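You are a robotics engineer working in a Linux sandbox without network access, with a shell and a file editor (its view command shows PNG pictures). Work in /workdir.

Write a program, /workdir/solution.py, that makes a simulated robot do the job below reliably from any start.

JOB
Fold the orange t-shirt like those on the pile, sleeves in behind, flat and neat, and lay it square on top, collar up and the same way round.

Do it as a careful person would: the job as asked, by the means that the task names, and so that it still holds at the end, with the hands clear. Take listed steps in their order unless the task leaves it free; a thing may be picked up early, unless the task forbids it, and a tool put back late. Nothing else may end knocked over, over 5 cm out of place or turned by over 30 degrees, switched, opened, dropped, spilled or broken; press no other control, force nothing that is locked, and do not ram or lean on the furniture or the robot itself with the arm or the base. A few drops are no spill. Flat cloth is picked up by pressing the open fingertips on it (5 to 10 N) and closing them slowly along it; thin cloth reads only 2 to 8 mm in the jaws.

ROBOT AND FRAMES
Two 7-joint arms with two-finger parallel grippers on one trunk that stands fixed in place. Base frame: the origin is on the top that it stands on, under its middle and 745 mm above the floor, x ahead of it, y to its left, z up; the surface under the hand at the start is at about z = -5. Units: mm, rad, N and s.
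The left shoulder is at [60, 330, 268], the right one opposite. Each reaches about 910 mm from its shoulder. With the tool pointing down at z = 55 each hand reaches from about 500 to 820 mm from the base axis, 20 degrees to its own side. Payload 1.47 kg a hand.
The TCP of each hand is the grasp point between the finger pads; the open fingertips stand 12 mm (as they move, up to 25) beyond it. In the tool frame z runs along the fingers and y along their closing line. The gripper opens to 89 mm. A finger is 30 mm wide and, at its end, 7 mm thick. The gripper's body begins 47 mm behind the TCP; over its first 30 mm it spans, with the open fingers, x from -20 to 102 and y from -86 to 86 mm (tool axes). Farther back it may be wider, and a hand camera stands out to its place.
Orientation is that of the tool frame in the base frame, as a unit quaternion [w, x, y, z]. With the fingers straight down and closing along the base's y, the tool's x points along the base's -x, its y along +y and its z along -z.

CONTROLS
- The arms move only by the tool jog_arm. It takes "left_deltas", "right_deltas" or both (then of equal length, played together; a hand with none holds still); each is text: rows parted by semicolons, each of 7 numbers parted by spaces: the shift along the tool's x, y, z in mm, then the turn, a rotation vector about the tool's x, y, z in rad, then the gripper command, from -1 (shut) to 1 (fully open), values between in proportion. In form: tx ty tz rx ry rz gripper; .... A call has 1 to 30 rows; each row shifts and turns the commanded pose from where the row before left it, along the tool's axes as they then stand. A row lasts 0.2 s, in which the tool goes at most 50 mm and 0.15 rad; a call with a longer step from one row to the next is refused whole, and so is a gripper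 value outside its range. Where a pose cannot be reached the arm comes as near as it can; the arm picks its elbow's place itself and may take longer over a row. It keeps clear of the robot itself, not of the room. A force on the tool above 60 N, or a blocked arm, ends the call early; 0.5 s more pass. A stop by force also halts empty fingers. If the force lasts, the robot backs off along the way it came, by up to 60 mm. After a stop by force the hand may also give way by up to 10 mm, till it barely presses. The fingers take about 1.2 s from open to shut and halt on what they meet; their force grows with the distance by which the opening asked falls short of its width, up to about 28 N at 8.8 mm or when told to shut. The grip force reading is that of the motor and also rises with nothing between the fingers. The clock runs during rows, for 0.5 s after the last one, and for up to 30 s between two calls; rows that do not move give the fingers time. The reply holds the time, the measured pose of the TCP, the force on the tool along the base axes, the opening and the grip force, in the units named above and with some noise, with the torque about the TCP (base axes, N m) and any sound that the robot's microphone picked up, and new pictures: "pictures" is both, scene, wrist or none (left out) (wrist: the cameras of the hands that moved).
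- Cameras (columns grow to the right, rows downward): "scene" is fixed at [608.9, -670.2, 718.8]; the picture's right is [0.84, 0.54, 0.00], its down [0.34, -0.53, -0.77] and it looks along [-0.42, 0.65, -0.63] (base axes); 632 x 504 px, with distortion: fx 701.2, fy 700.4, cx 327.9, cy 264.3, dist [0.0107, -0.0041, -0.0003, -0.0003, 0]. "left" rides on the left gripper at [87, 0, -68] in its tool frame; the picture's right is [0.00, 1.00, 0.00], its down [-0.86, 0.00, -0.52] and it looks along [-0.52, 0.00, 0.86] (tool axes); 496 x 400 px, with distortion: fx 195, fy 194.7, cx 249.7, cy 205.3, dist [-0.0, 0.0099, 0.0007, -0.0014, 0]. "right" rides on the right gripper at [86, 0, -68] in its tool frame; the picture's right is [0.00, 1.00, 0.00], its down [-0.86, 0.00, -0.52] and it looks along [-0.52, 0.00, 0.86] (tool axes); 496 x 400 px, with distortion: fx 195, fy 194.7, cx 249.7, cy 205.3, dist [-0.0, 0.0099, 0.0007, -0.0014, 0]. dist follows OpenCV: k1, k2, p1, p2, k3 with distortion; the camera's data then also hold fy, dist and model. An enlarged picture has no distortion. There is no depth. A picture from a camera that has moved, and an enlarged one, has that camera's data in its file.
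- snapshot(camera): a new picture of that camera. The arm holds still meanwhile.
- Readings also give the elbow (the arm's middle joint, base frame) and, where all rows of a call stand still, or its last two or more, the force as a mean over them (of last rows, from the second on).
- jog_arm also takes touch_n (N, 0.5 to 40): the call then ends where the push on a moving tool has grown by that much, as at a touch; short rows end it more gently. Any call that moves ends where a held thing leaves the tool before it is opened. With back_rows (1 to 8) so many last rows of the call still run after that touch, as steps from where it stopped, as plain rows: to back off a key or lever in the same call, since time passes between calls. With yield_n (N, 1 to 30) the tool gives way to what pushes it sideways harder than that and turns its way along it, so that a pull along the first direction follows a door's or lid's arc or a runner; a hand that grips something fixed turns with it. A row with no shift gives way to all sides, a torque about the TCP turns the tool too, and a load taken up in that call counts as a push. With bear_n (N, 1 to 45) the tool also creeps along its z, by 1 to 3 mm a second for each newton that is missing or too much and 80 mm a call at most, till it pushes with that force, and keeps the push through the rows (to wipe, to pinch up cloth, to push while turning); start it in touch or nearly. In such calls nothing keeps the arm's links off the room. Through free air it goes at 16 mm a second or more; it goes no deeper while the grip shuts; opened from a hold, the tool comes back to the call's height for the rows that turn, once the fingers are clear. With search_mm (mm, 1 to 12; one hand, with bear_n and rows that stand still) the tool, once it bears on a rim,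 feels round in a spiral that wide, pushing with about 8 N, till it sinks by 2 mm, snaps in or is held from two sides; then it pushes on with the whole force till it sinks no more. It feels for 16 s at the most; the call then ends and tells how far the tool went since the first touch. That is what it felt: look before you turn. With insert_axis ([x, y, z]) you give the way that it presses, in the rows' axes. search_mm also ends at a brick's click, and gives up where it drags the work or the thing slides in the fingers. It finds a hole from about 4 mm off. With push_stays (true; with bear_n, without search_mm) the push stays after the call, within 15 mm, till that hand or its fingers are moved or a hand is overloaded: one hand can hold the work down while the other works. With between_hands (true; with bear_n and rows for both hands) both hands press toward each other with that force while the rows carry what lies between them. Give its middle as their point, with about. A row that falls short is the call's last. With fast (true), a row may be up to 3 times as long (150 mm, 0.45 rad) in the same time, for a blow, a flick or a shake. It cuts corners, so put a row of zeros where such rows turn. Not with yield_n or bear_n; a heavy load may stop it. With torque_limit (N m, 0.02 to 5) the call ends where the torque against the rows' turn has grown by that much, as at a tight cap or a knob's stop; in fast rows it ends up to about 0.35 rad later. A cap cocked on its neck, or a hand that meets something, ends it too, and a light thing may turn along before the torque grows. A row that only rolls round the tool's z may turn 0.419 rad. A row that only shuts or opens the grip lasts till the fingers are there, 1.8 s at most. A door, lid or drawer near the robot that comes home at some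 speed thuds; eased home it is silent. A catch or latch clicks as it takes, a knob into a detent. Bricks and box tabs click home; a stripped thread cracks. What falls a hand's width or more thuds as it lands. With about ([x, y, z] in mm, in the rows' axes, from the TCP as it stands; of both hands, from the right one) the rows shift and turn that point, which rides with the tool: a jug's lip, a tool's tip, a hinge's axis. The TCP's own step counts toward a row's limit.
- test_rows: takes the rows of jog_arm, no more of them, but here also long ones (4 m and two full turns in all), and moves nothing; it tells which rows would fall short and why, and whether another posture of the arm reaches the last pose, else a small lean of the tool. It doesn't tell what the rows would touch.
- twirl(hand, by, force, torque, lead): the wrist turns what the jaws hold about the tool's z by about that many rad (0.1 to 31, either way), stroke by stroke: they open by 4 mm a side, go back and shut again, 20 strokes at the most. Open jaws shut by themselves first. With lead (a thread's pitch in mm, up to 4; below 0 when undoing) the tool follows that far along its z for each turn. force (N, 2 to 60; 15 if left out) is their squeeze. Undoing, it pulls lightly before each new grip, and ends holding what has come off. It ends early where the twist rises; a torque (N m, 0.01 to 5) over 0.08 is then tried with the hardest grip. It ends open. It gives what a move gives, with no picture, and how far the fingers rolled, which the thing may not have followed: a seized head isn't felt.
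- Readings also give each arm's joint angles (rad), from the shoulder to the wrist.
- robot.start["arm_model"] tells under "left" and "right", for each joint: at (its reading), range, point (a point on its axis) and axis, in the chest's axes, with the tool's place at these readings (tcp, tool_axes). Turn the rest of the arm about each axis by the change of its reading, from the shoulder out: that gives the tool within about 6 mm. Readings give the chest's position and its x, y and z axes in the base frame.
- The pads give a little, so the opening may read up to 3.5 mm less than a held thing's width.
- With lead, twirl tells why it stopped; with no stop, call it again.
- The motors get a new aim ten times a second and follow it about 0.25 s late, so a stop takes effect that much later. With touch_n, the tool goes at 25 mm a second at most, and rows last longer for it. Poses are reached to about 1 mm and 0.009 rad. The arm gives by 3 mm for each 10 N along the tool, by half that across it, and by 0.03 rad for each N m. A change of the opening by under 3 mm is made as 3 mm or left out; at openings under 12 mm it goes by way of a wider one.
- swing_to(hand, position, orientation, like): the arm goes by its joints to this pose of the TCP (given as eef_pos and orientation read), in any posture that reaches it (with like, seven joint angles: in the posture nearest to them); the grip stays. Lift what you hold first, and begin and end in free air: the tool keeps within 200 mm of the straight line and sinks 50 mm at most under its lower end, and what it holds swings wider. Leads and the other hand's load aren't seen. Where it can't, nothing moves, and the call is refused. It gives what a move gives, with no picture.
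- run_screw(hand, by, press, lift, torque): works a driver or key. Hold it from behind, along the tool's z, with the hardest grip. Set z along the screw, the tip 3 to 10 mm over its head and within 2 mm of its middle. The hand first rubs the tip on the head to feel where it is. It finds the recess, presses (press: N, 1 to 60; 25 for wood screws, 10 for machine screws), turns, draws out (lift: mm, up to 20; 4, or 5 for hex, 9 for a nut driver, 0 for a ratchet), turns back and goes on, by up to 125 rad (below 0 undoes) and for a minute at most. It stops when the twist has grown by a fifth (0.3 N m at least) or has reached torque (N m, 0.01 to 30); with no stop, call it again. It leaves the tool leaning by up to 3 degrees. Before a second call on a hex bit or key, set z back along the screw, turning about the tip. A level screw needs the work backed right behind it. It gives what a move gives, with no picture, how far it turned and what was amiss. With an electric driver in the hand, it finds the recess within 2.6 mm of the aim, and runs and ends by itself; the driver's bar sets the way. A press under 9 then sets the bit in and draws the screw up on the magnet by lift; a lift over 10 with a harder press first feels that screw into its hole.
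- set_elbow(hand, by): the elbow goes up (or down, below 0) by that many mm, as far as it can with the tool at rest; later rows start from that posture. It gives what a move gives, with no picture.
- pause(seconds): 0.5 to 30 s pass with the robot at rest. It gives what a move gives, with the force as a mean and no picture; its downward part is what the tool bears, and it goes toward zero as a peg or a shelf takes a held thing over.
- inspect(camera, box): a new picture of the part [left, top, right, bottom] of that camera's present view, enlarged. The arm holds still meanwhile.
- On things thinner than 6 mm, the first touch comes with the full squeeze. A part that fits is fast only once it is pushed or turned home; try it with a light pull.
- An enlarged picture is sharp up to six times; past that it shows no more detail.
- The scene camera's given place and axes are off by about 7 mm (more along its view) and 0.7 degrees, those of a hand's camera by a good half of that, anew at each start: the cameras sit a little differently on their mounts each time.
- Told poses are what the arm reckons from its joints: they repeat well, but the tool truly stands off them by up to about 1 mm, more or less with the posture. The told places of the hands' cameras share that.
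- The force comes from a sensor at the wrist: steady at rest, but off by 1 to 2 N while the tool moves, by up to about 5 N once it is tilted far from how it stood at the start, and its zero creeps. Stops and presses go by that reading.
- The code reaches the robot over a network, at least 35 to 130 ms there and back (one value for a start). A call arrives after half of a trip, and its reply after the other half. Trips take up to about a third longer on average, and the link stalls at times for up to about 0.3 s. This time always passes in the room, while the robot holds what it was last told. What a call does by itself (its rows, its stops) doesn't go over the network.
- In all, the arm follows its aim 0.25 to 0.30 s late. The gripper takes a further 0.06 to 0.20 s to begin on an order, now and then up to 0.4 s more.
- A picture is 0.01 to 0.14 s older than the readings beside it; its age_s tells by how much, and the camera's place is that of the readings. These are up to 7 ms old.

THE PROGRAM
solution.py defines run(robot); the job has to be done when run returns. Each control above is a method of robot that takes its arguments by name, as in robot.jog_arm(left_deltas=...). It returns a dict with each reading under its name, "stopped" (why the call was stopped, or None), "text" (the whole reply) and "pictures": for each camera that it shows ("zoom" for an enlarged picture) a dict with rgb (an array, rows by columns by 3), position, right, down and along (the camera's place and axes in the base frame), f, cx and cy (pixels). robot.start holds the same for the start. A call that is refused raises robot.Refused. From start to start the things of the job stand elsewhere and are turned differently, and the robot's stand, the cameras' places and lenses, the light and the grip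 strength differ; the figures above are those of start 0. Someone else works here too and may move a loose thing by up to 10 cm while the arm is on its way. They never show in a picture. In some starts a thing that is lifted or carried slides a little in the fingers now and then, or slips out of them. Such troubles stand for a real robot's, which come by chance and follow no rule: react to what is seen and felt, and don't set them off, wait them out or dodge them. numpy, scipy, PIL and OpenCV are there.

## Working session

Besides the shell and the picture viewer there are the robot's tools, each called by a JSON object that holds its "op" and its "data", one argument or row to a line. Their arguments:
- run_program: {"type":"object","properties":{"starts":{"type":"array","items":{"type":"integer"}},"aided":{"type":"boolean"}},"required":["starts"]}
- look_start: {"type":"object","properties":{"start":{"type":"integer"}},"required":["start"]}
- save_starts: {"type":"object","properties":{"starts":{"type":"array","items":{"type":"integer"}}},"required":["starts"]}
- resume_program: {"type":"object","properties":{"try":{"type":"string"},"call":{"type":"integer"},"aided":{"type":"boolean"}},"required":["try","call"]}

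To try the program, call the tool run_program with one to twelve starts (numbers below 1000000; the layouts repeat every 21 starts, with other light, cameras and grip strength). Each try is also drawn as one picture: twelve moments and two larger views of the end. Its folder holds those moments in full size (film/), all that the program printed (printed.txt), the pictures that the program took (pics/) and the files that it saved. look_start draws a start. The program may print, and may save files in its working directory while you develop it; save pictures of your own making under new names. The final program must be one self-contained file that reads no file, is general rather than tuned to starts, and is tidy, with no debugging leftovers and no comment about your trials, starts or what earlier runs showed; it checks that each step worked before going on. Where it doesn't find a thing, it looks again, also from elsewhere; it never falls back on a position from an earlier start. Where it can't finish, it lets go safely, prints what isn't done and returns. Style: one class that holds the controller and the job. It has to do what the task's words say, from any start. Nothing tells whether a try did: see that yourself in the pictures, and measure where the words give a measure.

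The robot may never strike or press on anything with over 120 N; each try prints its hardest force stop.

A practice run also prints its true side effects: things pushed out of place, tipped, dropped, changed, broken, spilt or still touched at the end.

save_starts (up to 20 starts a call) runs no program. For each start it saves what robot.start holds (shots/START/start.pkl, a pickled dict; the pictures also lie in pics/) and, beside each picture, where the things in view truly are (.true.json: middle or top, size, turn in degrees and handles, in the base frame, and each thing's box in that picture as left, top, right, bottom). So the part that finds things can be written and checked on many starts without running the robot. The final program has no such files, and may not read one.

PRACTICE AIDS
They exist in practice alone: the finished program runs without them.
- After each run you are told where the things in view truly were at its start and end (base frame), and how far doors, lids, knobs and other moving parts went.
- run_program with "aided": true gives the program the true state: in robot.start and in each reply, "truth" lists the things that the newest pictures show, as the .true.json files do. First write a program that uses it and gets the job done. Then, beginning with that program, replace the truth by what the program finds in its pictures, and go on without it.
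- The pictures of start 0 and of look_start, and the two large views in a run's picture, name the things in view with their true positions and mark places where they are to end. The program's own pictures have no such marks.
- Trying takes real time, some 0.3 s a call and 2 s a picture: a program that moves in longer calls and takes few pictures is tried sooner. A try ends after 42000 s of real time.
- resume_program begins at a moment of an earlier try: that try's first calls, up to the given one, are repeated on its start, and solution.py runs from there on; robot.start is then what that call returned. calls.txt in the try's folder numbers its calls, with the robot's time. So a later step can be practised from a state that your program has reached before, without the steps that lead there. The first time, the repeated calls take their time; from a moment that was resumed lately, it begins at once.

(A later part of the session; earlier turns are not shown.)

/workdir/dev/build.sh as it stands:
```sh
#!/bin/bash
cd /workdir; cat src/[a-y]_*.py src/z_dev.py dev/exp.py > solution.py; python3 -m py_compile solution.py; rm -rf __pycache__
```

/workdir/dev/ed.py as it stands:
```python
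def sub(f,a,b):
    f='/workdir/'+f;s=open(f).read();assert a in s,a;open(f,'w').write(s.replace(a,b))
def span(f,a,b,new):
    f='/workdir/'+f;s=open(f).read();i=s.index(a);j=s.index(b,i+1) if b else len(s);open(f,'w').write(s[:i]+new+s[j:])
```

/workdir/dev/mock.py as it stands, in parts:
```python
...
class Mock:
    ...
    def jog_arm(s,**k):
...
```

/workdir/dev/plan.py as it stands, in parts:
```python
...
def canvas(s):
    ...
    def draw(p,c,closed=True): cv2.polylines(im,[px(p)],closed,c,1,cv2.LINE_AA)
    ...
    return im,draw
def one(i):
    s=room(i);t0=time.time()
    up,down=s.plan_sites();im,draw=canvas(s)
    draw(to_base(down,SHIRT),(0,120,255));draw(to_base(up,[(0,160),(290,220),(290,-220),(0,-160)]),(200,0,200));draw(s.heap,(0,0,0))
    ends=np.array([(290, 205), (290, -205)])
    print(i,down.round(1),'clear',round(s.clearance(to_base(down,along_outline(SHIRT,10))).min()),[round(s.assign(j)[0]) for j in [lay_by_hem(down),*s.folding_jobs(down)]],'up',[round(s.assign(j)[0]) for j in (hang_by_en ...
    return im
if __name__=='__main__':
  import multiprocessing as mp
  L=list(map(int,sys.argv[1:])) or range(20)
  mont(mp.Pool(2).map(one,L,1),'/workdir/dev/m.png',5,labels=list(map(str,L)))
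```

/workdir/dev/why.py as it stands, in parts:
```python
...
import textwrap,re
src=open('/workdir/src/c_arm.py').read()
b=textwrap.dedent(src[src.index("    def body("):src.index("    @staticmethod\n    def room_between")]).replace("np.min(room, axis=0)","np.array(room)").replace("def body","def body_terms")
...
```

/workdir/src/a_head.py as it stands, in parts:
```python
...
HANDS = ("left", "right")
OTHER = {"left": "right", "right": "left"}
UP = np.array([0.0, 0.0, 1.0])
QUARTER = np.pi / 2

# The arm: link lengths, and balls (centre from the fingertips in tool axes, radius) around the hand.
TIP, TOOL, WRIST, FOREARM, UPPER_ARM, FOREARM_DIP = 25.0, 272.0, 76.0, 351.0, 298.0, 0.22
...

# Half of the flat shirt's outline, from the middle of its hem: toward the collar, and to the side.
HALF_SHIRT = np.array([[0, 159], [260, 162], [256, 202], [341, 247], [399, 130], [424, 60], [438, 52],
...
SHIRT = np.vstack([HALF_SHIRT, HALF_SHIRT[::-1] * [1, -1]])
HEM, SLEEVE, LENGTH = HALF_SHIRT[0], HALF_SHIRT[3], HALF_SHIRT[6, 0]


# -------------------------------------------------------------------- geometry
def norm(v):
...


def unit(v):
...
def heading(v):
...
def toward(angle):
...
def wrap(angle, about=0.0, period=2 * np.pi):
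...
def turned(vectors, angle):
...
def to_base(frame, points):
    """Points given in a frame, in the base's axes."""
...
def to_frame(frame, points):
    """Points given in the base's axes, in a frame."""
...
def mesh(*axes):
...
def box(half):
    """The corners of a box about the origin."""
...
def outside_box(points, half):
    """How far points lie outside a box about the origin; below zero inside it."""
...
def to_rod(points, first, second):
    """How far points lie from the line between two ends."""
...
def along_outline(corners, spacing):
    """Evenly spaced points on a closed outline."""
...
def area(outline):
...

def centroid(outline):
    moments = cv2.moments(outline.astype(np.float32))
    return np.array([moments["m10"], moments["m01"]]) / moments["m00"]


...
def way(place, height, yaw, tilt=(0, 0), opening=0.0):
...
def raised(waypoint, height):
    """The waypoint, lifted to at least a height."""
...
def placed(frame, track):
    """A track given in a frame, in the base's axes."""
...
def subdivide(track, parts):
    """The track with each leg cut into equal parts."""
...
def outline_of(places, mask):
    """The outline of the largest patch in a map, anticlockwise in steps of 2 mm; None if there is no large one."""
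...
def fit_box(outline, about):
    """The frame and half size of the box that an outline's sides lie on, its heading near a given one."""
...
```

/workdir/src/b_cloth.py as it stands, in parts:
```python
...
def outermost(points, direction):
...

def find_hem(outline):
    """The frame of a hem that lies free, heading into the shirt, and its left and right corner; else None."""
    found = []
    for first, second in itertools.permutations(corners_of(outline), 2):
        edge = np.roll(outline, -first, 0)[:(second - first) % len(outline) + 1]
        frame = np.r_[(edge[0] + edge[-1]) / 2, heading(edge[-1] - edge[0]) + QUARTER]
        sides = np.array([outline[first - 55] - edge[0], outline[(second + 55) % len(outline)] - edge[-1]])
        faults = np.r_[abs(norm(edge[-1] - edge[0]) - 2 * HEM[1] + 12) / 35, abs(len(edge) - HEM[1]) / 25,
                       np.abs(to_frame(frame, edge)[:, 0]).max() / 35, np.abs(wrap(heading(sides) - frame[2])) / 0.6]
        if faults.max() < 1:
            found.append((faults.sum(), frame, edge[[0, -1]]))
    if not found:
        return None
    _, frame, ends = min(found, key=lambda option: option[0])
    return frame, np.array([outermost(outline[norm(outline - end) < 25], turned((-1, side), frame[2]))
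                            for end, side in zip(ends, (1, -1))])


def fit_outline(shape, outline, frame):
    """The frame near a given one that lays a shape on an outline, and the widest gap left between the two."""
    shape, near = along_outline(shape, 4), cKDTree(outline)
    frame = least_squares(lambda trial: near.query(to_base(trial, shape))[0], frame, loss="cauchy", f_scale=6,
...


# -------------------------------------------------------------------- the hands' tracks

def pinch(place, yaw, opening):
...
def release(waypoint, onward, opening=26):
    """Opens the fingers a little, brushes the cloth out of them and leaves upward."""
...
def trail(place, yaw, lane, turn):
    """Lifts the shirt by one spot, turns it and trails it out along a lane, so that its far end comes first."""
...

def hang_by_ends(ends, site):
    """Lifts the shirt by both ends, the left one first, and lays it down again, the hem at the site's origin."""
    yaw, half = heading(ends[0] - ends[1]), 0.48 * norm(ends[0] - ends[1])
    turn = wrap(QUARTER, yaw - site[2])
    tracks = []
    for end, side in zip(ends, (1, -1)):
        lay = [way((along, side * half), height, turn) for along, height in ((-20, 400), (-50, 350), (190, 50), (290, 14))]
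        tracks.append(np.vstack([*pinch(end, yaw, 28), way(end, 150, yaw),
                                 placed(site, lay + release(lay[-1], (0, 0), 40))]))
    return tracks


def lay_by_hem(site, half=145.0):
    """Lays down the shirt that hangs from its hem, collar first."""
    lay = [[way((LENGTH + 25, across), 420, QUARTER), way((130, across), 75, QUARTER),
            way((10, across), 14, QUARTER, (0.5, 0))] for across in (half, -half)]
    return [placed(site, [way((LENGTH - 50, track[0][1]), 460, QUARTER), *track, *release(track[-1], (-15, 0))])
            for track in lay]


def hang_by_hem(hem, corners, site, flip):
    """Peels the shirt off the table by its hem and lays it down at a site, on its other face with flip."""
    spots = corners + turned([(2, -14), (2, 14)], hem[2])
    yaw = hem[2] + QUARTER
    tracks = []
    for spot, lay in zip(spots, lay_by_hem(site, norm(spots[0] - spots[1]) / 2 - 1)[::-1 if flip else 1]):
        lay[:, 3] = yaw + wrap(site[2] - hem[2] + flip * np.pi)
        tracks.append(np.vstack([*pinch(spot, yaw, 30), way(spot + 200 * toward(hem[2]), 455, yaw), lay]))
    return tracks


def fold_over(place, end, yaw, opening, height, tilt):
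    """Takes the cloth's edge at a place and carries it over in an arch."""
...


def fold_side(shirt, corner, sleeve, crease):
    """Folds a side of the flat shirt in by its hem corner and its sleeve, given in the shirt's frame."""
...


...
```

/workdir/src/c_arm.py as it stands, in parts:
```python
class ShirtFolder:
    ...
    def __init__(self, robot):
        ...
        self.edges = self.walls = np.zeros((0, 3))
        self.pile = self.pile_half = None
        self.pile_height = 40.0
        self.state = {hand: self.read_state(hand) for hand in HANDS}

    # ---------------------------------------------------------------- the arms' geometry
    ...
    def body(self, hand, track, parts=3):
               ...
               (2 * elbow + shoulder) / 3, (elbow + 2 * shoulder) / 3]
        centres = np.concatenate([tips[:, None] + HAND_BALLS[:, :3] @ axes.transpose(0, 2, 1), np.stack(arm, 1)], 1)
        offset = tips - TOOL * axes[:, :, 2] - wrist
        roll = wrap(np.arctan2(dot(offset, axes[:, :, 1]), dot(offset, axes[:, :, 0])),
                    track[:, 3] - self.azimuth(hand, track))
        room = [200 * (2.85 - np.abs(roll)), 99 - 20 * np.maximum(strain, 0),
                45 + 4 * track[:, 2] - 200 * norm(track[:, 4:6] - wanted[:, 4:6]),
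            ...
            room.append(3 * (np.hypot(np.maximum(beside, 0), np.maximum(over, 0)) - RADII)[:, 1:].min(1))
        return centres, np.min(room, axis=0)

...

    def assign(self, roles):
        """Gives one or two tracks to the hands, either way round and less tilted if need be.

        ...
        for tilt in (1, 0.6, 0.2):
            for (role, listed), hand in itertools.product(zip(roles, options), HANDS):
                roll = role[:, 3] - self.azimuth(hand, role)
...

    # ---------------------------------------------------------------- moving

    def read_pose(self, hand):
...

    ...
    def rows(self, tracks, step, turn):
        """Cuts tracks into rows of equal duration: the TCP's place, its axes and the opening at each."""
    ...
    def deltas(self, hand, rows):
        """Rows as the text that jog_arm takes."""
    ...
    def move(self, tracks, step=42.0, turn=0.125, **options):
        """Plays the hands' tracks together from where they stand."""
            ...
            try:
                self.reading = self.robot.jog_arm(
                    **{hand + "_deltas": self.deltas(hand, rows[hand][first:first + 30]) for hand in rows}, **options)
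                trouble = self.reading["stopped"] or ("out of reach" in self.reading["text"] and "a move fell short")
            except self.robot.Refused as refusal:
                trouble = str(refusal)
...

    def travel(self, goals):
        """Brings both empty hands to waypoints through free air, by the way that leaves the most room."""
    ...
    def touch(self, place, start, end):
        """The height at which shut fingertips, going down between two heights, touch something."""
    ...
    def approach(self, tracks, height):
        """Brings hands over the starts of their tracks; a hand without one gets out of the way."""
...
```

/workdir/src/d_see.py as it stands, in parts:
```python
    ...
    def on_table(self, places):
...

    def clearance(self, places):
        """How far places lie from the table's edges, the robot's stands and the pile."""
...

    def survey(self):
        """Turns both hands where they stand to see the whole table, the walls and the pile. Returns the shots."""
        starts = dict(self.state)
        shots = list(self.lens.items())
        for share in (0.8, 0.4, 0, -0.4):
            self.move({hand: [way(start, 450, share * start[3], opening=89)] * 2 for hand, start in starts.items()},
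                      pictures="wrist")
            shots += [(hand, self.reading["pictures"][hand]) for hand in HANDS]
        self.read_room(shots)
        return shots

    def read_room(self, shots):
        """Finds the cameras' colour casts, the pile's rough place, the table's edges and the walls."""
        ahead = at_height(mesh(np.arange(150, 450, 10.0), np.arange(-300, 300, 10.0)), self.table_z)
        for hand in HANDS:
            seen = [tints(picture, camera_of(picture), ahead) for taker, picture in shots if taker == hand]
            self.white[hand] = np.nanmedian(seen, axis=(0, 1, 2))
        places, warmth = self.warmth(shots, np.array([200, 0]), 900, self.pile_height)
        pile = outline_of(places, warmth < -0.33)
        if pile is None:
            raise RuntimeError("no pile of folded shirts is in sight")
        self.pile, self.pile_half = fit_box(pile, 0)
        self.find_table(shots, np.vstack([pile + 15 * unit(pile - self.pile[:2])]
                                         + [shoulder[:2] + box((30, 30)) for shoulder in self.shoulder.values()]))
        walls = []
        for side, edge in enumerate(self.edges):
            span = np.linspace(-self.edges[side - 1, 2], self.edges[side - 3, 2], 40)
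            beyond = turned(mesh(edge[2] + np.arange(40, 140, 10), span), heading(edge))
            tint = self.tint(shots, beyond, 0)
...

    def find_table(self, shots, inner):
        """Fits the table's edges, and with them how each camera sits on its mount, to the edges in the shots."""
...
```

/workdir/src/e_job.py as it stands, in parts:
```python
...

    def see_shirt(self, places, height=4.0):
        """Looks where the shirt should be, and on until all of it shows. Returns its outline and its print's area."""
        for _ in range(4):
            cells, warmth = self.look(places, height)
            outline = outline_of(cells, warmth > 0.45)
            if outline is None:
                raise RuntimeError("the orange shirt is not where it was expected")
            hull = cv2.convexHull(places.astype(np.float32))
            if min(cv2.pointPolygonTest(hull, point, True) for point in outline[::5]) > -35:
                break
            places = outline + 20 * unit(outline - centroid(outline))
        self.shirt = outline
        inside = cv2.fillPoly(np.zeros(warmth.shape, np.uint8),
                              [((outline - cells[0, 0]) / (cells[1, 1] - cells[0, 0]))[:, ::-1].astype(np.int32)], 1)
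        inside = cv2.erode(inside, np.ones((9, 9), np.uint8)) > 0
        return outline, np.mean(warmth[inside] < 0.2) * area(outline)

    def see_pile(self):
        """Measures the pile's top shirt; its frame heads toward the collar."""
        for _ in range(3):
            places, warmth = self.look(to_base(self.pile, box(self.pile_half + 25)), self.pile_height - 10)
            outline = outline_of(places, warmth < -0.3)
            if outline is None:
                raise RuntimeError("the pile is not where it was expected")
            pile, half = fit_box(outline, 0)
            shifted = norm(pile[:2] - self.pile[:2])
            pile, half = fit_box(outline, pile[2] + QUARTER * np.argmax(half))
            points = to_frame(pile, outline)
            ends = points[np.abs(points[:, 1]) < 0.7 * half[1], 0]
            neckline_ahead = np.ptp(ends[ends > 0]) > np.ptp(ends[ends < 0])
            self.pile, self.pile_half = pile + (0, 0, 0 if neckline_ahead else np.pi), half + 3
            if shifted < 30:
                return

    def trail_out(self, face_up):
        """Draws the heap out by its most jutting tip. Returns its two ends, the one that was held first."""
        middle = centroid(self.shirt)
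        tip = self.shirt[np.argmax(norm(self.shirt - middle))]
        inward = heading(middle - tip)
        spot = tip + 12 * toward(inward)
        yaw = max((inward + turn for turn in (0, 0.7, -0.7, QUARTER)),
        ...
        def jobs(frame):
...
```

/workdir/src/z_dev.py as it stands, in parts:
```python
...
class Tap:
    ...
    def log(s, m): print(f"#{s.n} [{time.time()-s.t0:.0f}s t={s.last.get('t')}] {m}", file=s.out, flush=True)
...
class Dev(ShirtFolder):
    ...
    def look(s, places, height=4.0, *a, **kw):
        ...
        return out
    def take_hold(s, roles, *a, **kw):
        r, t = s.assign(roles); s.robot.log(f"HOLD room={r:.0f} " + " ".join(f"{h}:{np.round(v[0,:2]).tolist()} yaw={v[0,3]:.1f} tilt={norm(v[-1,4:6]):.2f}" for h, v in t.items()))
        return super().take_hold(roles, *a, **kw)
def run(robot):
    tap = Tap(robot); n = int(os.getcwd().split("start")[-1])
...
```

```bash
cd /workdir && mkdir -p old && cp -r src old/src_042 && python3 - <<'EOF'
import sys;sys.path.insert(0,'dev')
from ed import *
span('src/a_head.py','# The arm: link','# Half of the flat','''# The arm's link lengths, and the hand camera's place (from the fingertips) and axes in the tool's axes.
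TIP, TOOL, WRIST, FOREARM, UPPER_ARM, FOREARM_DIP = 25.0, 272.0, 76.0, 351.0, 298.0, 0.22
CAMERA = np.array([87.0, 0.0, -93.0])
CAMERA_AXES = np.array([[0, 1, 0], [-0.857, 0, -0.515], [-0.515, 0, 0.857]])

# Balls around the hand: centre from the fingertips, radius, and the share of the opening that it moves by.
HAND_BALLS = np.array([
    [0, 2, -20, 16, 0.5], [0, -2, -20, 16, -0.5], [0, 31, -82, 16, 0.45], [0, -31, -82, 16, -0.45],
    [0, 28, -130, 22, 0], [0, -28, -130, 22, 0], [88, 0, -103, 15, 0],
    [0, 0, -192, 42, 0], [0, 0, -240, 42, 0], [0, 0, -287, 42, 0]])
RADII = np.r_[HAND_BALLS[:, 3], 50, 42, 46, 66, 90, 70, 70]

# The trunk's foot, bracket and mast, as rods: two ends and a radius.
TRUNK = (((0, 0, 0), (0, 0, 40), 58), ((-80, 0, 90), (35, 0, 90), 36), ((15, 0, 0), (-130, 0, 800), 20))

''')
sub('src/a_head.py','''def centroid(outline):''','''def depth_in(outline, points):
    """How far points lie inside an outline; below zero outside it."""
    outline = outline.astype(np.float32)
    return np.array([cv2.pointPolygonTest(outline, point, True) for point in points.tolist()])


def centroid(outline):''')
span('src/c_arm.py','        centres = np.concatenate([tips','        offset = tips','''        balls = HAND_BALLS[:, :3] + track[:, 6, None, None] * HAND_BALLS[:, 4:] * (0, 1, 0)
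        centres = np.concatenate([tips[:, None] + balls @ axes.transpose(0, 2, 1), np.stack(arm, 1)], 1)
''')
span('src/c_arm.py','        room = [200 *','        return centres,','''        heights = centres[..., 2] - self.table_z
        room = [200 * (2.95 - np.abs(roll)), 99 - 20 * np.maximum(strain, 0),
                45 + 4 * track[:, 2] - 200 * norm(track[:, 4:6] - wanted[:, 4:6]),
                3 * (heights - RADII - 10)[:, 2:].min(1)]
        room += [(wall[2] - centres[..., :2] @ wall[:2] - RADII - 15).min(1) for wall in self.walls]
        other = self.shoulder[OTHER[hand]]
        room.append((to_rod(centres, shoulder * (1 - UP), shoulder) - 84 - RADII)[:, :len(HAND_BALLS)].min(1))
        room += [(to_rod(centres, foot, top) - radius - RADII).min(1)
                 for foot, top, radius in ((other * (1 - UP), other, 84), *TRUNK)]
        if self.pile is not None:
            gaps = np.hypot(np.maximum(self.to_pile(centres[..., :2]), 0), np.maximum(heights - self.pile_height, 0))
            room.append(3 * (gaps - RADII - 10)[:, 2:].min(1))
''')
span('src/c_arm.py','    def assign(','            for (role, listed)','''    def assign(self, roles, shares=(1, 0.6, 0.2)):
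        """Gives one or two tracks to the hands, either way round and with only a share of their tilt if need be.

        Returns the least room along them and each hand's track.
        """
        options, found = [[] for _ in roles], []
        for tilt in shares:
''')
sub('src/c_arm.py','''    # ---------------------------------------------------------------- moving
''','''    def choose(self, variants):
        """Assigns the first of several variants of a job that leaves enough room, or else the roomiest."""
        found = []
        for roles in variants:
            found.append(self.assign(roles))
            if found[-1][0] > 15:
                break
        return max(found, key=lambda option: option[0])

    # ---------------------------------------------------------------- moving
''')
span('src/c_arm.py','            try:\n                self.reading = self.robot.jog_arm','            except self.robot.Refused as refusal','''            part = {hand: listed[first:first + 30] for hand, listed in rows.items()}
            try:
                self.reading = self.robot.jog_arm(**{hand + "_deltas": self.deltas(hand, part[hand]) for hand in part},
                                                  **options)
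                short = max(norm(self.read_pose(hand)[0] - part[hand][-1][0]) for hand in part)
                trouble = self.reading["stopped"] or (short > 15 and "bear_n" not in options and "a move fell short")
''')
sub('src/c_arm.py','''        self.pile = self.pile_half = None
''','''        self.pile = self.pile_half = self.pile_shape = None
        self.shirt = self.frame = self.face_up = None
''')
span('src/d_see.py','    def clearance','    def survey','''    def to_pile(self, places):
        return outside_box(to_frame(self.pile, places), self.pile_half + 8)

    def to_stands(self, places):
        return np.min([norm(places) - 58, *(norm(places - at[:2]) - 68 for at in self.shoulder.values())], axis=0)

    def clearance(self, places):
        """How far places lie from the table's edges, the robot's stands and the pile."""
        return np.min([self.on_table(places), self.to_stands(places), self.to_pile(places)], axis=0)

''')
# cloth
span('src/b_cloth.py','def find_hem','    found = []','''def find_hem(outline, about):
    """The frame of a hem that lies free, heading into the shirt about as given, and its two corners; else None."""
''')
sub('src/b_cloth.py','        if faults.max() < 1:','        if faults.max() < 1 and abs(wrap(frame[2] - about)) < 0.6:')
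span('src/b_cloth.py','def fit_outline','# -------------------------------------------------------------------- the hands','''def fit_points(points, outline, frame):
    """The frame near a given one that lays points on an outline."""
    near, scale = cKDTree(outline), np.array([1, 1, 0.005])
    return least_squares(lambda trial: np.r_[near.query(to_base(trial, points))[0], 0.5 * (trial - frame) / scale],
                         frame, loss="cauchy", f_scale=6, x_scale=scale, max_nfev=60).x


''')
span('src/b_cloth.py','def lay_by_hem','def fold_over','''def lay_by_hem(site, half=145.0):
    """Lays down the shirt that hangs from its hem, collar first, and draws it on a little to unroll the collar."""
    lay = [[way((LENGTH + 65, across), 470, QUARTER), way((LENGTH + 50, across), 425, QUARTER),
            way((150, across), 75, QUARTER), way((10, across), 14, QUARTER, (0.5, 0))] for across in (half, -half)]
    return [placed(site, track + release(track[-1], (-15, 0))) for track in lay]


def hang_by_hem(hem, corners, site):
    """Peels the shirt off the table by its hem and lays it down at a site on its other face."""
    spots = corners + turned([(2, -14), (2, 14)], hem[2])
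    yaw = hem[2] + QUARTER
    tracks = []
    for spot, lay in zip(spots, lay_by_hem(site, norm(spots[0] - spots[1]) / 2 - 1)[::-1]):
        lay[:, 3] = yaw + wrap(site[2] - hem[2] + np.pi)
        tracks.append(np.vstack([*pinch(spot, yaw, 30), way(spot + 150 * toward(hem[2]), 465, yaw), lay]))
    return tracks


''')
span('src/b_cloth.py','def fold_side',None,'''def fold_side(frame, outline, crease):
    """Variants of folding a side in by its hem corner and its sleeve. The outline is given in the shirt's frame."""
    side = np.sign(crease)
    spots = [outermost(outline, (-1, side)) + (14, -2 * side), outermost(outline, (0.3, side)) + (-4, -5 * side)]
    for twists in ((0, 0), (0.35, 0), (-0.35, 0), (0, 0.35), (0, -0.35)):
        yield [placed(frame, fold_over(spot, spot * (1, -1) + (0, 2 * crease + 5 * side), twist, 30, 14, 0.55))
               for spot, twist in zip(spots, twists)]


def fold_down(frame, outline):
    """Variants of folding the collar half over the hem half by the shoulders."""
    chest = outline[np.abs(outline[:, 0] - 360) < 20, 1]
    spots = [np.array([outline[np.abs(outline[:, 1] - across) < 3, 0].max() - 12, across])
             for across in (chest.max() - 17, chest.min() + 17)]
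    for twists in ((0, 0), (0.6, -0.6), (-0.6, 0.6), (0.6, 0.6), (-0.6, -0.6)):
        tracks = [fold_over(spot, np.array([20, spot[1]]), QUARTER + twist, 50, 22, 0.4)
                  for spot, twist in zip(spots, twists)]
        yield [placed(frame, track + way((0, 0), 0, 0, (0, splay))) for track, splay in zip(tracks, (-0.12, 0.12))]


def scoop(side, half):
    """Slips one finger under a side of the folded shirt as the other comes down on it, in that shirt's frame."""
    track = [way((10, side * (half - inward)), height, 0, (0, -0.42 * side), opening)
             for inward, height, opening in ((17, 10.6, 56), (25, 9.3, 38), (33, 6.5, 20), (33, 6.5, 0))]
    return np.vstack([subdivide(track[:3], 4), track[3]])


def hoist(side, half):
    """Raises the scooped side so far that only the other side still rests."""
    return np.array([way((10, side * (half - 24 - rise ** 2 / 190)), rise + 8, 0, (0, -0.42 * side))
                     for rise in (20, 50, 90, 125)])


''')
open('src/e_job.py','w').write('''    def see_shirt(self, places, height=4.0):
        """Looks where the shirt should be, and on until all of it shows. Returns the last map."""
        for _ in range(4):
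            cells, warmth = self.look(places, height)
            outline = outline_of(cells, warmth > 0.45)
            if outline is None:
                outline = self.find_shirt(self.survey())
            elif depth_in(cv2.convexHull(places.astype(np.float32)), outline[::5]).min() > -35:
                break
            places = outline + 20 * unit(outline - centroid(outline))
        else:
            raise RuntimeError("the orange shirt does not come into full view")
        inside = depth_in(outline[::4], cells[::4, ::4].reshape(-1, 2)) > 6
        self.shirt = outline
        self.face_up = np.mean(warmth[::4, ::4].ravel()[inside] < 0.2) * area(outline) > 300
        return cells, warmth

    def find_shirt(self, shots):
        places, warmth = self.warmth(shots, np.array([200, 0]), 900, 10)
        outline = outline_of(places, warmth > 0.4)
        if outline is None:
            raise RuntimeError("no orange shirt is in sight")
        return outline

    def see_pile(self):
        """Measures the pile's top shirt; its frame heads toward the collar."""
        for _ in range(4):
            places, warmth = self.look(to_base(self.pile, box(self.pile_half + 25)), self.pile_height - 10)
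            outline = outline_of(places, warmth < -0.3)
            if outline is None:
                self.find_pile(self.survey())
                continue
            pile, half = fit_box(outline, 0)
            shifted = norm(pile[:2] - self.pile[:2])
            pile, half = fit_box(outline, pile[2] + QUARTER * np.argmax(half))
            points = to_frame(pile, outline)
            ends = points[np.abs(points[:, 1]) < 0.7 * half[1], 0]
            neckline_ahead = np.ptp(ends[ends > 0]) > np.ptp(ends[ends < 0])
            self.pile, self.pile_half = pile + (0, 0, 0 if neckline_ahead else np.pi), half + 3
            self.pile_shape = to_frame(self.pile, outline)
            if shifted < 30:
                return
        raise RuntimeError("the pile does not come into full view")

    # ---------------------------------------------------------------- planning

    def site(self, footprint, pairs, rooms, wanted):
        """The frame, heading about as wanted, where a footprint lies freely and the arms have room for their jobs.

        The footprint and the pairs of places that the hands must reach together are given in that frame, and
        rooms yields the room for each job there.
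        """
        frames = mesh(np.arange(0, 680, 20.0), np.arange(-520, 521, 20.0), np.arange(-20, 22) * 0.15).reshape(-1, 1, 3)
        merit = -5 * np.abs(frames[:, 0, 2])
        frames = frames + (0, 0, wanted)
        merit -= 0.02 * norm(to_base(frames[:, 0], footprint.mean(0)) - (380, 0))
        merit += np.minimum(self.clearance(to_base(frames, footprint)).min(1), 0)
        bound = np.full(len(frames), 15.0)
        for pair in pairs:
            spots = to_base(frames, pair)
            left, right = (280 - np.abs(norm(spots - self.shoulder[hand][:2]) - 450) for hand in HANDS)
            reach = np.maximum(np.minimum(left[:, 0], right[:, 1]), np.minimum(left[:, 1], right[:, 0]))
            to_walls = np.min(self.walls[:, 2] - spots @ self.walls[:, :2].T, axis=(1, 2), initial=1e3)
            bound = np.min([bound, reach, to_walls - 60, norm(spots).min(1) - 85], axis=0)
        likely = np.argsort(-merit - 2 * bound)[:5000]
        frames, merit, bound = frames[likely], merit[likely], bound[likely]
        middle = centroid(footprint)
        cover = np.vstack([along_outline(middle + share * (footprint - middle), 35) for share in (1, 0.6, 0.2)])
        merit += np.minimum(self.clearance(to_base(frames, cover)).min(1), 30)
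        spots, found = to_base(frames, np.vstack(pairs)), [(-np.inf, 0)]
        while len(found) < 90 and max(found)[0] < (merit + 2 * bound).max() - 2:
            best, room = np.argmax(merit + 2 * bound), 15
            for left_over in rooms(frames[best, 0]):
                room = min(room, left_over)
                if merit[best] + 2 * room < max(found)[0] - 30:
                    break
            found.append((merit[best] + 2 * room, best))
            bound = np.minimum(bound, max(room, -40) + 0.45 * norm(spots - spots[best]).max(1))
        return frames[max(found)[1], 0]

    def shape(self, folds):
        """The outline that the shirt should have after so many folds, in the frame of its hem."""
        half = self.pile_half[1] - 2
        if folds == 3:
            return along_outline(box((LENGTH / 4, half)) + (LENGTH / 4 - 12, 0), 4)
        outline = along_outline(SHIRT, 4)
        for side in (1, -1)[:folds]:
            outline = along_outline(outline[side * outline[:, 1] < half], 4)
        return outline

    def next_fold(self, folds, frame, outline):
        """The room for the next fold of a shirt that lies in a frame, and the hands' tracks."""
        if folds == 2:
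            return self.choose(fold_down(frame, outline))
        return self.choose(fold_side(frame, outline, (1, -1)[folds] * (self.pile_half[1] - 4)))

    def folding_site(self, arrival):
        """Where the shirt is best folded; arrival gives the tracks that lay it in a frame."""
        def rooms(frame):
            yield self.assign(arrival(frame))[0]
            for folds in range(3):
                yield self.next_fold(folds, frame, self.shape(folds))[0]

        pairs = [CORNERS, CORNERS + (LENGTH + 50, 0), np.array([HEM, SLEEVE]), np.array([HEM, SLEEVE]) * (1, -1)]
        return self.site(SHIRT, pairs, rooms, self.pile[2] + np.pi)

    def staging_site(self, footprint, pair, arrival, onward):
        """Where the shirt is best laid face up, to be turned over from there onto the onward site."""
        def rooms(frame):
            yield self.assign(arrival(frame))[0]
            yield self.assign(hang_by_hem(frame, to_base(frame, CORNERS), onward))[0]

        return self.site(footprint, [CORNERS, pair], rooms, onward[2] + np.pi)

    def tow_routes(self, packet, half):
        """Ways to tow the folded shirt onto the pile: merit, the side that is held, and the shirt's frames."""
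        share = np.linspace(0, 1, 11)[:, None]
        blend = np.hstack([(1 - share) ** 3, 3 * share * (1 - share) ** 2, 3 * share ** 2 * (1 - share), share ** 3])
        least = wrap(self.pile[2] - packet[2])
        bends = [np.zeros(2)] + [length * toward(angle) for length in (120, 260) for angle in (0, 1.2, -1.2, 2.2, -2.2)]
        for side, turn, pull, push, run_up in itertools.product(
                (1, -1), (least, least - np.sign(least) * 2 * np.pi), bends, bends, (0, 70)):
            out, tail = side * QUARTER, np.array([(along, -side * half[1]) for along in (-half[0], 0, half[0])])
            first, last = to_base(packet, tail[1]), to_base(self.pile, tail[1] - (0, side * (6 + run_up)))
            path = blend @ [first, first + turned(pull, packet[2] + out), last - turned(push, self.pile[2] + out), last]
            angles = packet[2] + turn * np.r_[share[:, 0], 1]
            path = np.vstack([path, last + run_up * toward(self.pile[2] + out)])
            frames = np.c_[path - turned(tail[1], angles), angles]
            tails = to_base(frames[:, None], tail)
            steps = turned(np.diff(tails, axis=0), -(angles[1:, None] + angles[:-1, None]) / 2 - out)
            near = self.to_pile(tails).min(1) < 30
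            cover = to_base(frames[1:, None], along_outline(box((half[0], 70)) + tail[1] + (0, 70 * side), 50))
            merit = (2 * min(self.to_stands(cover).min(), self.on_table(tails[1:]).min() + 30, 15)
                     + 0.5 * np.minimum(steps[..., 0], 0).sum() - 0.02 * np.abs(steps).sum()
                     - np.abs(steps[..., 1]).mean(1) @ (0.05 + 0.6 * near[1:]) - abs(turn) * (5 + 40 * near.mean()))
            yield merit, side, frames

    def tow(self, packet, half):
        """The room for the best way to tow the folded shirt onto the pile, and the hand's track."""
        found = []
        for merit, side, frames in sorted(self.tow_routes(packet, half), key=lambda route: -route[0])[:150]:
            if found and max(option[0] for option in found) > merit:
                break
            points = to_frame(packet, self.shirt)
            edge = (side * points[np.abs(points[:, 0] - 10) < 15, 1]).max()
            grip, lift = scoop(side, edge), hoist(side, edge)
            step_up = way((0, 0), self.pile_height + 2, 0)
            tails = to_base(frames[:, None], [(along, -side * half[1]) for along in (-half[0], 0, half[0])])
            climbed = np.clip(1 - self.to_pile(tails).min(1) / 70, 0, 1)
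            goal = np.r_[to_base(self.pile, (0, 7 * side)), frames[-1, 2]]
            track = np.vstack([placed(packet, np.vstack([grip, lift[:-1]])) + self.on_pile(packet[:2]) * step_up,
                               *(placed(frame, lift[-1:]) + share * step_up for frame, share in zip(frames, climbed)),
                               placed(goal, np.vstack([lift[-2::-1], grip[::-1], raised(grip[0], 90)])) + step_up])
            room, tracks = self.assign([track], shares=(1,))
            found.append((merit + 5 * min(room - 15, 0), room, tracks))
        return max(found, key=lambda option: option[0])[1:]

    # ---------------------------------------------------------------- handling cloth

    def on_pile(self, place):
        return self.to_pile(place) < -10

    def reach_for(self, room, tracks):
        if room < -10:
            raise RuntimeError("the arms have no room for the next step")
        self.approach(tracks, 100)
        self.taken = {hand: track[0] for hand, track in tracks.items()}

    def take_hold(self, room, tracks):
        """Pinches the cloth where the tracks begin. Returns the rest of each hand's track."""
        for track in tracks.values():
            track[:2, 2] += self.pile_height * self.on_pile(track[0, :2])
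        self.reach_for(room, tracks)
        empty = list(tracks)
        for wider in (0, 12, 26):
            spots = {hand: tracks[hand][0] + way((0, 0), 0, 0, opening=wider) for hand in empty}
            self.move({hand: [raised(spot, spot[2] + 25), spot] for hand, spot in spots.items()}, step=30)
            self.move({hand: [spot] * 4 + [np.r_[spot[:6], 0]] for hand, spot in spots.items()}, bear_n=7)
            empty = [hand for hand in tracks if not self.holds(hand)]
            if not empty:
                return {hand: track[1:] for hand, track in tracks.items()}
            self.move({hand: release(self.state[hand], (0, 0))[:1] for hand in empty})
        raise RuntimeError("the fingers did not catch the cloth")

    def holds(self, hand):
        return 1.4 < self.reading[hand + "_opening"] < 18

    def let_go(self):
        """Lays what the hands hold back where they took it, opens them and lifts them clear."""
        def try_move(tracks):
            try:
                if tracks:
                    self.move(tracks)
            except RuntimeError as trouble:
                print(f"While letting go: {trouble}.")

        for hand in HANDS:
            if not self.holds(hand):
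                try_move({hand: [np.r_[self.state[hand][:6], max(self.state[hand][6], 40)]]})
        if any(self.holds(hand) for hand in HANDS):
            try_move({hand: [way(spot, spot[2] + (14 if self.holds(hand) else 70), spot[3], spot[4:6],
                                 self.state[hand][6])] for hand, spot in self.taken.items()})
        try_move({hand: [np.r_[state[:6], max(state[6], 40)]] for hand, state in self.state.items()})
        try_move({hand: [raised(state, 150)] for hand, state in self.state.items()})

    def attempt(self, step, *arguments):
        """Runs a step, and lets go safely if it fails. Tells whether it went through."""
        try:
            step(*arguments)
            return True
        except RuntimeError as trouble:
            print(f"Trouble in {step.__name__}: {trouble}.")
            self.let_go()
            return False

    # ---------------------------------------------------------------- the job

    def get_ready(self):
        """Finds the table, the pile and the shirt, and feels the heights of the first two."""
        shots = self.survey()
        self.read_room(shots)
        self.shirt = self.find_shirt(shots)
        places = mesh(np.arange(200, 600, 25.0), np.arange(-400, 401, 25.0)).reshape(-1, 2)
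        free = np.minimum(self.clearance(places), -depth_in(self.shirt, places))
        level = self.touch(places[np.argmax(np.minimum(free, 130) - 0.1 * norm(places - (400, 0)))], 60, -25)
        self.table_z += level
        self.state = {hand: state - way((0, 0), level, 0) for hand, state in self.state.items()}
        self.read_room(shots)
        self.pile_height = self.touch(self.pile[:2], 90, 10)
        self.see_pile()

    def lies_as(self, folds):
        """Whether the shirt, as last seen, lies as it should after so many folds. If so, its frame is kept."""
        shape = self.shape(folds)
        body = shape[np.abs(shape[:, 1]) < HEM[1] + 3]
        guess = self.frame + np.r_[centroid(self.shirt) - to_base(self.frame, centroid(shape)), 0]
        frame = fit_points(body, self.shirt, guess)
        missing = -depth_in(self.shirt, to_base(frame, body)).min()
        surplus = -depth_in(shape, to_frame(frame, self.shirt[::2])).min()
        if missing > 32 or surplus > 25 or self.face_up != (folds == 3):
            return False
        self.frame = frame
        return True

    def trail_out(self, site):
        """Draws the heap out by its most jutting tip. Returns its two ends, the one that was held first."""
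        middle = centroid(self.shirt)
        tip = self.shirt[np.argmax(norm(self.shirt - middle))]
        inward = heading(middle - tip)
        spot = tip + 12 * toward(inward)
        yaw = max((inward + turn for turn in (0, 0.7, -0.7, QUARTER)),
                  key=lambda yaw: min(self.assign([np.array(pinch(spot, yaw, 32))])[0], 20))
        ends = np.array([(440, 0), (10, 0)])

        def pull(lane):
            return self.assign(trail(spot, yaw, lane, wrap(lane[2] - inward - 1.7)))

        def rooms(lane):
            yield pull(lane)[0]
            yield self.choose(hang_by_ends(to_base(lane, ends), site))[0]

        lane = self.site(np.array([(-20, 0), (40, 100), (300, 70), (480, 0), (300, -70), (40, -100)]), [ends], rooms,
                         site[2] + QUARTER)
        self.move(self.take_hold(*pull(lane)))
        self.see_shirt(to_base(lane, box((250, 140)) + (230, 0)))
        held = outermost(self.shirt, toward(lane[2]))
        return [held, self.shirt[np.argmax(norm(self.shirt - held))]]

    def free_hem(self, onward):
        """Hangs the shirt by two tips, and by others in turn, till they are the sleeves and the hem falls free."""
        tips = np.array([(320, 205), (320, -205)])
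        self.frame = site = self.staging_site(np.array([(0, 165), (290, 180), (290, -180), (0, -165)]), tips,
                                              lambda frame: next(hang_by_ends(to_base(frame, tips), frame)), onward)
        ends = self.trail_out(site)
        for exchanged in (1, 0, 1, 0):
            spots = np.array([end + 10 * unit(self.shirt[norm(self.shirt - end) < 40].mean(0) - end) for end in ends])
            self.move(self.take_hold(*self.choose(hang_by_ends(spots, site))))
            self.see_shirt(to_base(site, [(-10, 200), (360, 260), (360, -260), (-10, -200)]))
            if find_hem(self.shirt, site[2]):
                return
            ends = [outermost(self.shirt, toward(site[2] + 1.1 * side)) for side in (1, -1)]
            ends[exchanged] = outermost(self.shirt, -toward(site[2]))
        raise RuntimeError("the hem does not come free")

    def turn_over(self, hem, onward):
        """Lifts the shirt by its hem, shakes the sleeves down and lays it out on its other face."""
        def arrival(frame):
            return hang_by_hem(*hem, frame)

        if self.face_up:
            site = self.folding_site(arrival)
        else:
            site = self.staging_site(SHIRT, CORNERS + (LENGTH + 50, 0), arrival, onward)
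        tracks = self.take_hold(*self.assign(arrival(site)))
        self.frame = site
        self.move({hand: track[:3] for hand, track in tracks.items()})
        self.move({hand: [raised(track[2], 540), track[2]] * 3 for hand, track in tracks.items()},
                  step=130, turn=0.38, fast=True)
        self.move({hand: track[3:] for hand, track in tracks.items()})
        self.see_shirt(to_base(site, SHIRT))

    def spread(self):
        """Brings the shirt to lie flat on its face."""
        onward = self.folding_site(lay_by_hem)
        self.see_shirt(self.shirt, 8)
        for _ in range(8):
            hem = self.frame is not None and find_hem(self.shirt, self.frame[2])
            if not (self.attempt(self.turn_over, hem, onward) if hem else self.attempt(self.free_hem, onward)):
                self.see_shirt(self.shirt, 8)
            elif hem and self.lies_as(0):
                return
        raise RuntimeError("the shirt does not come to lie flat on its face")

    def fold_once(self, folds):
        plan = self.next_fold(folds, self.frame, to_frame(self.frame, self.shirt))
        self.move(self.take_hold(*plan), step=35)

    def fold(self):
        """Folds both sides in, and then the collar half over the hem half."""
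        folds = 0
        for _ in range(6):
            self.attempt(self.fold_once, folds)
            self.see_shirt(to_base(self.frame, self.shape(folds + 1)), (8, 8, 14)[folds])
            if self.lies_as(folds + 1):
                folds += 1
            elif not self.lies_as(folds):
                break
            if folds == 3:
                return
        raise RuntimeError("a fold did not come out neatly")

    def lay_on_pile(self):
        room, tracks = self.tow(*fit_box(self.shirt, self.frame[2] + np.pi))
        self.reach_for(room, tracks)
        (hand, track), = tracks.items()
        shut = np.argmin(track[:, 6]) + 1
        self.move({hand: [raised(track[0], track[0, 2] + 35), *track[:shut]]})
        if not self.holds(hand):
            raise RuntimeError("the fingers did not catch the folded shirt")
        try:
            self.move({hand: track[shut:]}, step=32)
        finally:
            self.frame[2] += self.state[hand][3] - track[0, 3]

    def stack(self):
        """Lays the folded shirt on the pile, and shifts it there till it lies square."""
        self.see_pile()
        for _ in range(4):
            self.attempt(self.lay_on_pile)
            cells, warmth = self.see_shirt(to_base(self.pile, box(self.pile_half + 10)), self.pile_height + 8)
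            rim = outline_of(cells, (warmth > 0.45) | (warmth < -0.3))
            bare = to_frame(self.pile, rim[depth_in(self.shirt, rim) < -8])
            if not self.on_pile(centroid(self.shirt)):
                self.see_shirt(self.shirt, 14)
            elif len(bare) > 30:
                back = fit_points(bare, self.pile_shape, np.zeros(3))
                self.pile = np.r_[to_base(self.pile, to_frame(back, np.zeros(2))), self.pile[2] - back[2]]
            if not self.lies_as(3):
                raise RuntimeError("the folded shirt came undone")
            points = to_frame(self.pile, self.shirt)
            overhang = np.r_[points.max(0) - self.pile_half, -points.min(0) - self.pile_half]
            if -18 < overhang.min() and overhang.max() < 15:
                return
        raise RuntimeError("the folded shirt does not come to lie square on the pile")

    def fold_and_stack(self):
        self.spread()
        self.fold()
        self.stack()

    def do_job(self):
        if not any(self.attempt(self.get_ready) for _ in range(3)):
            print("Not done: the shirt and the pile could not both be found, so nothing is folded.")
        elif not any(self.attempt(self.fold_and_stack) for _ in range(ROUNDS)):
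            print("Not done: the orange shirt does not lie neatly folded on the pile.")
        else:
            print("Done: the orange shirt lies folded on the pile.")
''')
sub('src/a_head.py','HALF_SHIRT[6, 0]\n','HALF_SHIRT[6, 0]\nCORNERS = np.array([HEM, HEM * (1, -1)])\n')
sub('src/a_head.py','QUARTER = np.pi / 2\n','QUARTER = np.pi / 2\nROUNDS = 5\n')
sub('src/c_arm.py','        self.pile_height = 40.0\n','        self.pile_height = 40.0\n        self.taken = {}\n')
span('src/b_cloth.py','def hang_by_ends','def lay_by_hem','''def hang_by_ends(ends, site):
    """Variants of lifting the shirt by both ends, the left one first, and laying its hem at a site's origin."""
    for (left, right), twist in itertools.product((ends, ends[::-1]), (0, 0.7, -0.7)):
        yaw, half = heading(left - right), 0.48 * norm(left - right)
        turn = wrap(QUARTER, yaw - site[2])
        tracks = []
        for end, side in ((left, 1), (right, -1)):
            lay = [way((along, side * half), height, turn + twist)
                   for along, height in ((10, 400), (-20, 350), (220, 50), (320, 14))]
            tracks.append(np.vstack([*pinch(end, yaw + twist, 28), way(end, 150, yaw + twist),
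                                     placed(site, lay + release(lay[-1], (0, 0), 40))]))
        yield tracks


''')
span('src/d_see.py','    def survey','        ahead = at_height','''    def survey(self):
        """Turns both hands high over the table to see all of it, and the walls. Returns the shots."""
        shots = []
        if self.surveys:
            self.travel({hand: way(at[:2] + (300, -at[1] * (0.2, 0.5)[self.surveys % 2]), 450, -2.4, opening=89)
                         for hand, at in self.shoulder.items()})
        else:
            shots += self.lens.items()
        self.surveys += 1
        starts = dict(self.state)
        for share in (0.8, 0.4, 0, -0.4):
            self.move({hand: [way(start, 450, share * start[3], opening=89)] * 2 for hand, start in starts.items()},
                      pictures="wrist")
            shots += [(hand, self.reading["pictures"][hand]) for hand in HANDS]
        return shots

    def find_pile(self, shots):
        """Finds the pile's rough place. Returns its outline."""
        places, warmth = self.warmth(shots, np.array([200, 0]), 900, self.pile_height)
        outline = outline_of(places, warmth < -0.33)
        if outline is None:
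            raise RuntimeError("no pile of folded shirts is in sight")
        self.pile, self.pile_half = fit_box(outline, 0)
        return outline

    def read_room(self, shots):
        """Finds the cameras' colour casts, the pile's rough place, the table's edges and the walls."""
''')
span('src/d_see.py','''        places, warmth = self.warmth(shots, np.array([200, 0]), 900, self.pile_height)
        pile = outline_of''','        self.find_table(shots, np.vstack','        pile = self.find_pile(shots)\n')
sub('src/c_arm.py','        self.taken = {}\n','        self.taken = {}\n        self.surveys = 0\n')
span('src/z_dev.py','    def take_hold','def run(robot)','''    def reach_for(s, r, t):
        s.robot.log(f"HOLD room={r:.0f} " + " ".join(f"{h}:{np.round(v[0,:2]).tolist()} yaw={v[0,3]:.1f} tilt={norm(v[-1,4:6]):.2f}" for h, v in t.items()))
        return super().reach_for(r, t)
    def lies_as(s, folds):
        shape = s.shape(folds); ok = super().lies_as(folds); body = shape[np.abs(shape[:, 1]) < HEM[1] + 3]
        frame = fit_points(body, s.shirt, s.frame + np.r_[centroid(s.shirt) - to_base(s.frame, centroid(shape)), 0])
        s.robot.log(f"LIES {folds} {ok} miss={-depth_in(s.shirt, to_base(frame, body)).min():.0f} sur={-depth_in(shape, to_frame(frame, s.shirt)).min():.0f} up={s.face_up} {frame.round(2)}")
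        return ok
    def attempt(s, step, *a):
        def logged(*a):
            try: step(*a)
            except RuntimeError as e: s.robot.log(f"TROUBLE {step.__name__}: {e}"); raise
        logged.__name__ = step.__name__
        if time.time() - s.robot.t0 > LIMIT: raise TimeoutError("dev limit")
        return super().attempt(logged, *a)
LIMIT = 3000
''')
open('dev/exp.py','w').write('''RESUME = {}
ROUNDS = 1
class Exp(Dev):
    def vary(s, n): pass
''')
span('dev/plan.py','def one(i)',"if __name__",'''def one(i):
    s=room(i);t0=time.time();s.shirt=s.heap
    down=s.folding_site(lay_by_hem);im,draw=canvas(s);R=[];t1=time.time()
    class Stop(Exception):pass
    def th(r,t): R.extend([round(r),list(t)[0]]);draw(list(t.values())[0],(0,0,255),False);raise Stop
    s.take_hold=th
    try:s.free_hem(down)
    except Stop:pass
    up=s.frame;t2=time.time()
    draw(to_base(down,SHIRT),(0,120,255));draw(to_base(up,[(320,220),(0,160),(0,-160),(320,-220)]),(200,0,200),False);draw(s.heap,(0,0,0))
    ends=np.array([(320, 205), (320, -205)]);s.shirt=to_base(down,along_outline(s.shape(3),2))
    pk=fit_box(s.shirt,down[2]+np.pi);r,t=s.tow(*pk);(h,t),=t.items();draw(t,(0,160,0),False);m=max(x[0] for x in s.tow_routes(*pk))
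    for w in t[13:25]: draw(w[:2]+80*unit(w[4:6])+np.outer((110,-110),toward(w[3])),(100,200,100))
    print(i,down.round(1),'clear',round(s.clearance(to_base(down,along_outline(SHIRT,10))).min()),[round(s.assign(lay_by_hem(down))[0])]+[round(s.next_fold(k,down,s.shape(k))[0]) for k in range(3)],'up',[round(s.assign(j)[0]) for j in (next(hang_by_ends(to_base(up,ends),up)),hang_by_hem(up,to_base(up,CORNERS),down))],R,'tow',round(r),h,round(m),round(t[-1,3]-t[0,3],1),'time',round(t1-t0),round(t2-t1),round(time.time()-t2),flush=True)
    return im
''')
EOF
dev/build.sh; python3 dev/plan.py
```

```text
0 [500. 180.   4.] clear 58 [20, 29, 36, 34] up [18, 21] [57, 'left'] tow 68 right -59 -0.4 time 5 4 1
1 [ 80.  -60.    5.8] clear 1 [-15, 31, -6, 5] up [-8, -15] [24, 'right'] tow 48 right -5 0.6 time 6 3 1
3 [ 60.  -20.    5.9] clear 0 [2, -6, -2, -9] up [10, -6] [11, 'left'] tow 14 left -32 0.9 time 6 6 1
2 [520.   40.    3.9] clear 52 [14, 44, 10, 9] up [32, 15] [57, 'left'] tow 45 right -41 0.2 time 15 1 1
4 [580.  -60.    3.1] clear 88 [42, 14, 32, 14] up [57, 36] [57, 'right'] tow 71 right -19 0.0 time 3 0 1
6 [520.   20.    3.9] clear 49 [3, 52, 8, 9] up [4, 4] [57, 'left'] tow 66 right -16 -0.4 time 13 4 1
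5 [180. 240.   5.] clear 14 [-14, -7, -51, -47] up [5, -14] [3, 'right'] tow 14 right 0 0.6 time 15 5 1
7 [ 80.  -40.    5.9] clear 9 [8, 21, 9, 4] up [34, 7] [35, 'left'] tow 22 left -24 0.3 time 9 2 1
8 [ 80.  -40.    5.9] clear 11 [5, 20, 12, 1] up [28, 5] [57, 'right'] tow 16 right -18 0.6 time 8 2 1
9 [560.  -60.    2.9] clear 66 [36, 20, 15, 17] up [57, 36] [57, 'right'] tow 59 right -8 0.0 time 3 0 1
10 [100.  -20.    6.2] clear 21 [6, 16, 16, 18] up [9, 5] [21, 'left'] tow 6 left -23 0.8 time 5 3 2
11 [ 80.  -40.    5.8] clear 20 [9, 21, 9, 0] up [19, 8] [13, 'right'] tow 50 left -24 0.6 time 10 2 1
12 [ 40.  -80.    5.9] clear -26 [-8, 0, -4, -30] up [1, -9] [57, 'right'] tow -2 left -2 0.5 time 11 1 2
13 [520.  -20.    9.3] clear 23 [14, 16, 15, 17] up [14, 15] [57, 'right'] tow 69 left -81 3.4 time 9 1 1
14 [120.  240.    5.3] clear 11 [3, -8, -26, -15] up [0, 4] [4, 'right'] tow -35 left -6 0.8 time 11 4 3
15 [120.  200.    5.5] clear -1 [-7, -10, -10, 16] up [-5, -7] [57, 'left'] tow 50 left -30 -1.2 time 11 6 1
17 [540. -20.   3.] clear 43 [31, 22, 16, 24] up [21, 30] [57, 'right'] tow 59 right 6 0.0 time 1 0 1
16 [560.    0.    3.1] clear 64 [23, 34, 16, 24] up [32, 23] [20, 'left'] tow 59 right -80 -0.1 time 4 2 1
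19 [ 60.  -60.    5.8] clear -14 [11, 11, -3, -4] up [-8, 10] [16, 'left'] tow 12 left -22 0.9 time 6 1 1
18 [540.  -20.    2.3] clear 9 [-11, 36, 31, 33] up [-3, -10] [3, 'left'] tow -8 left -22 0.8 time 3 8 2
```

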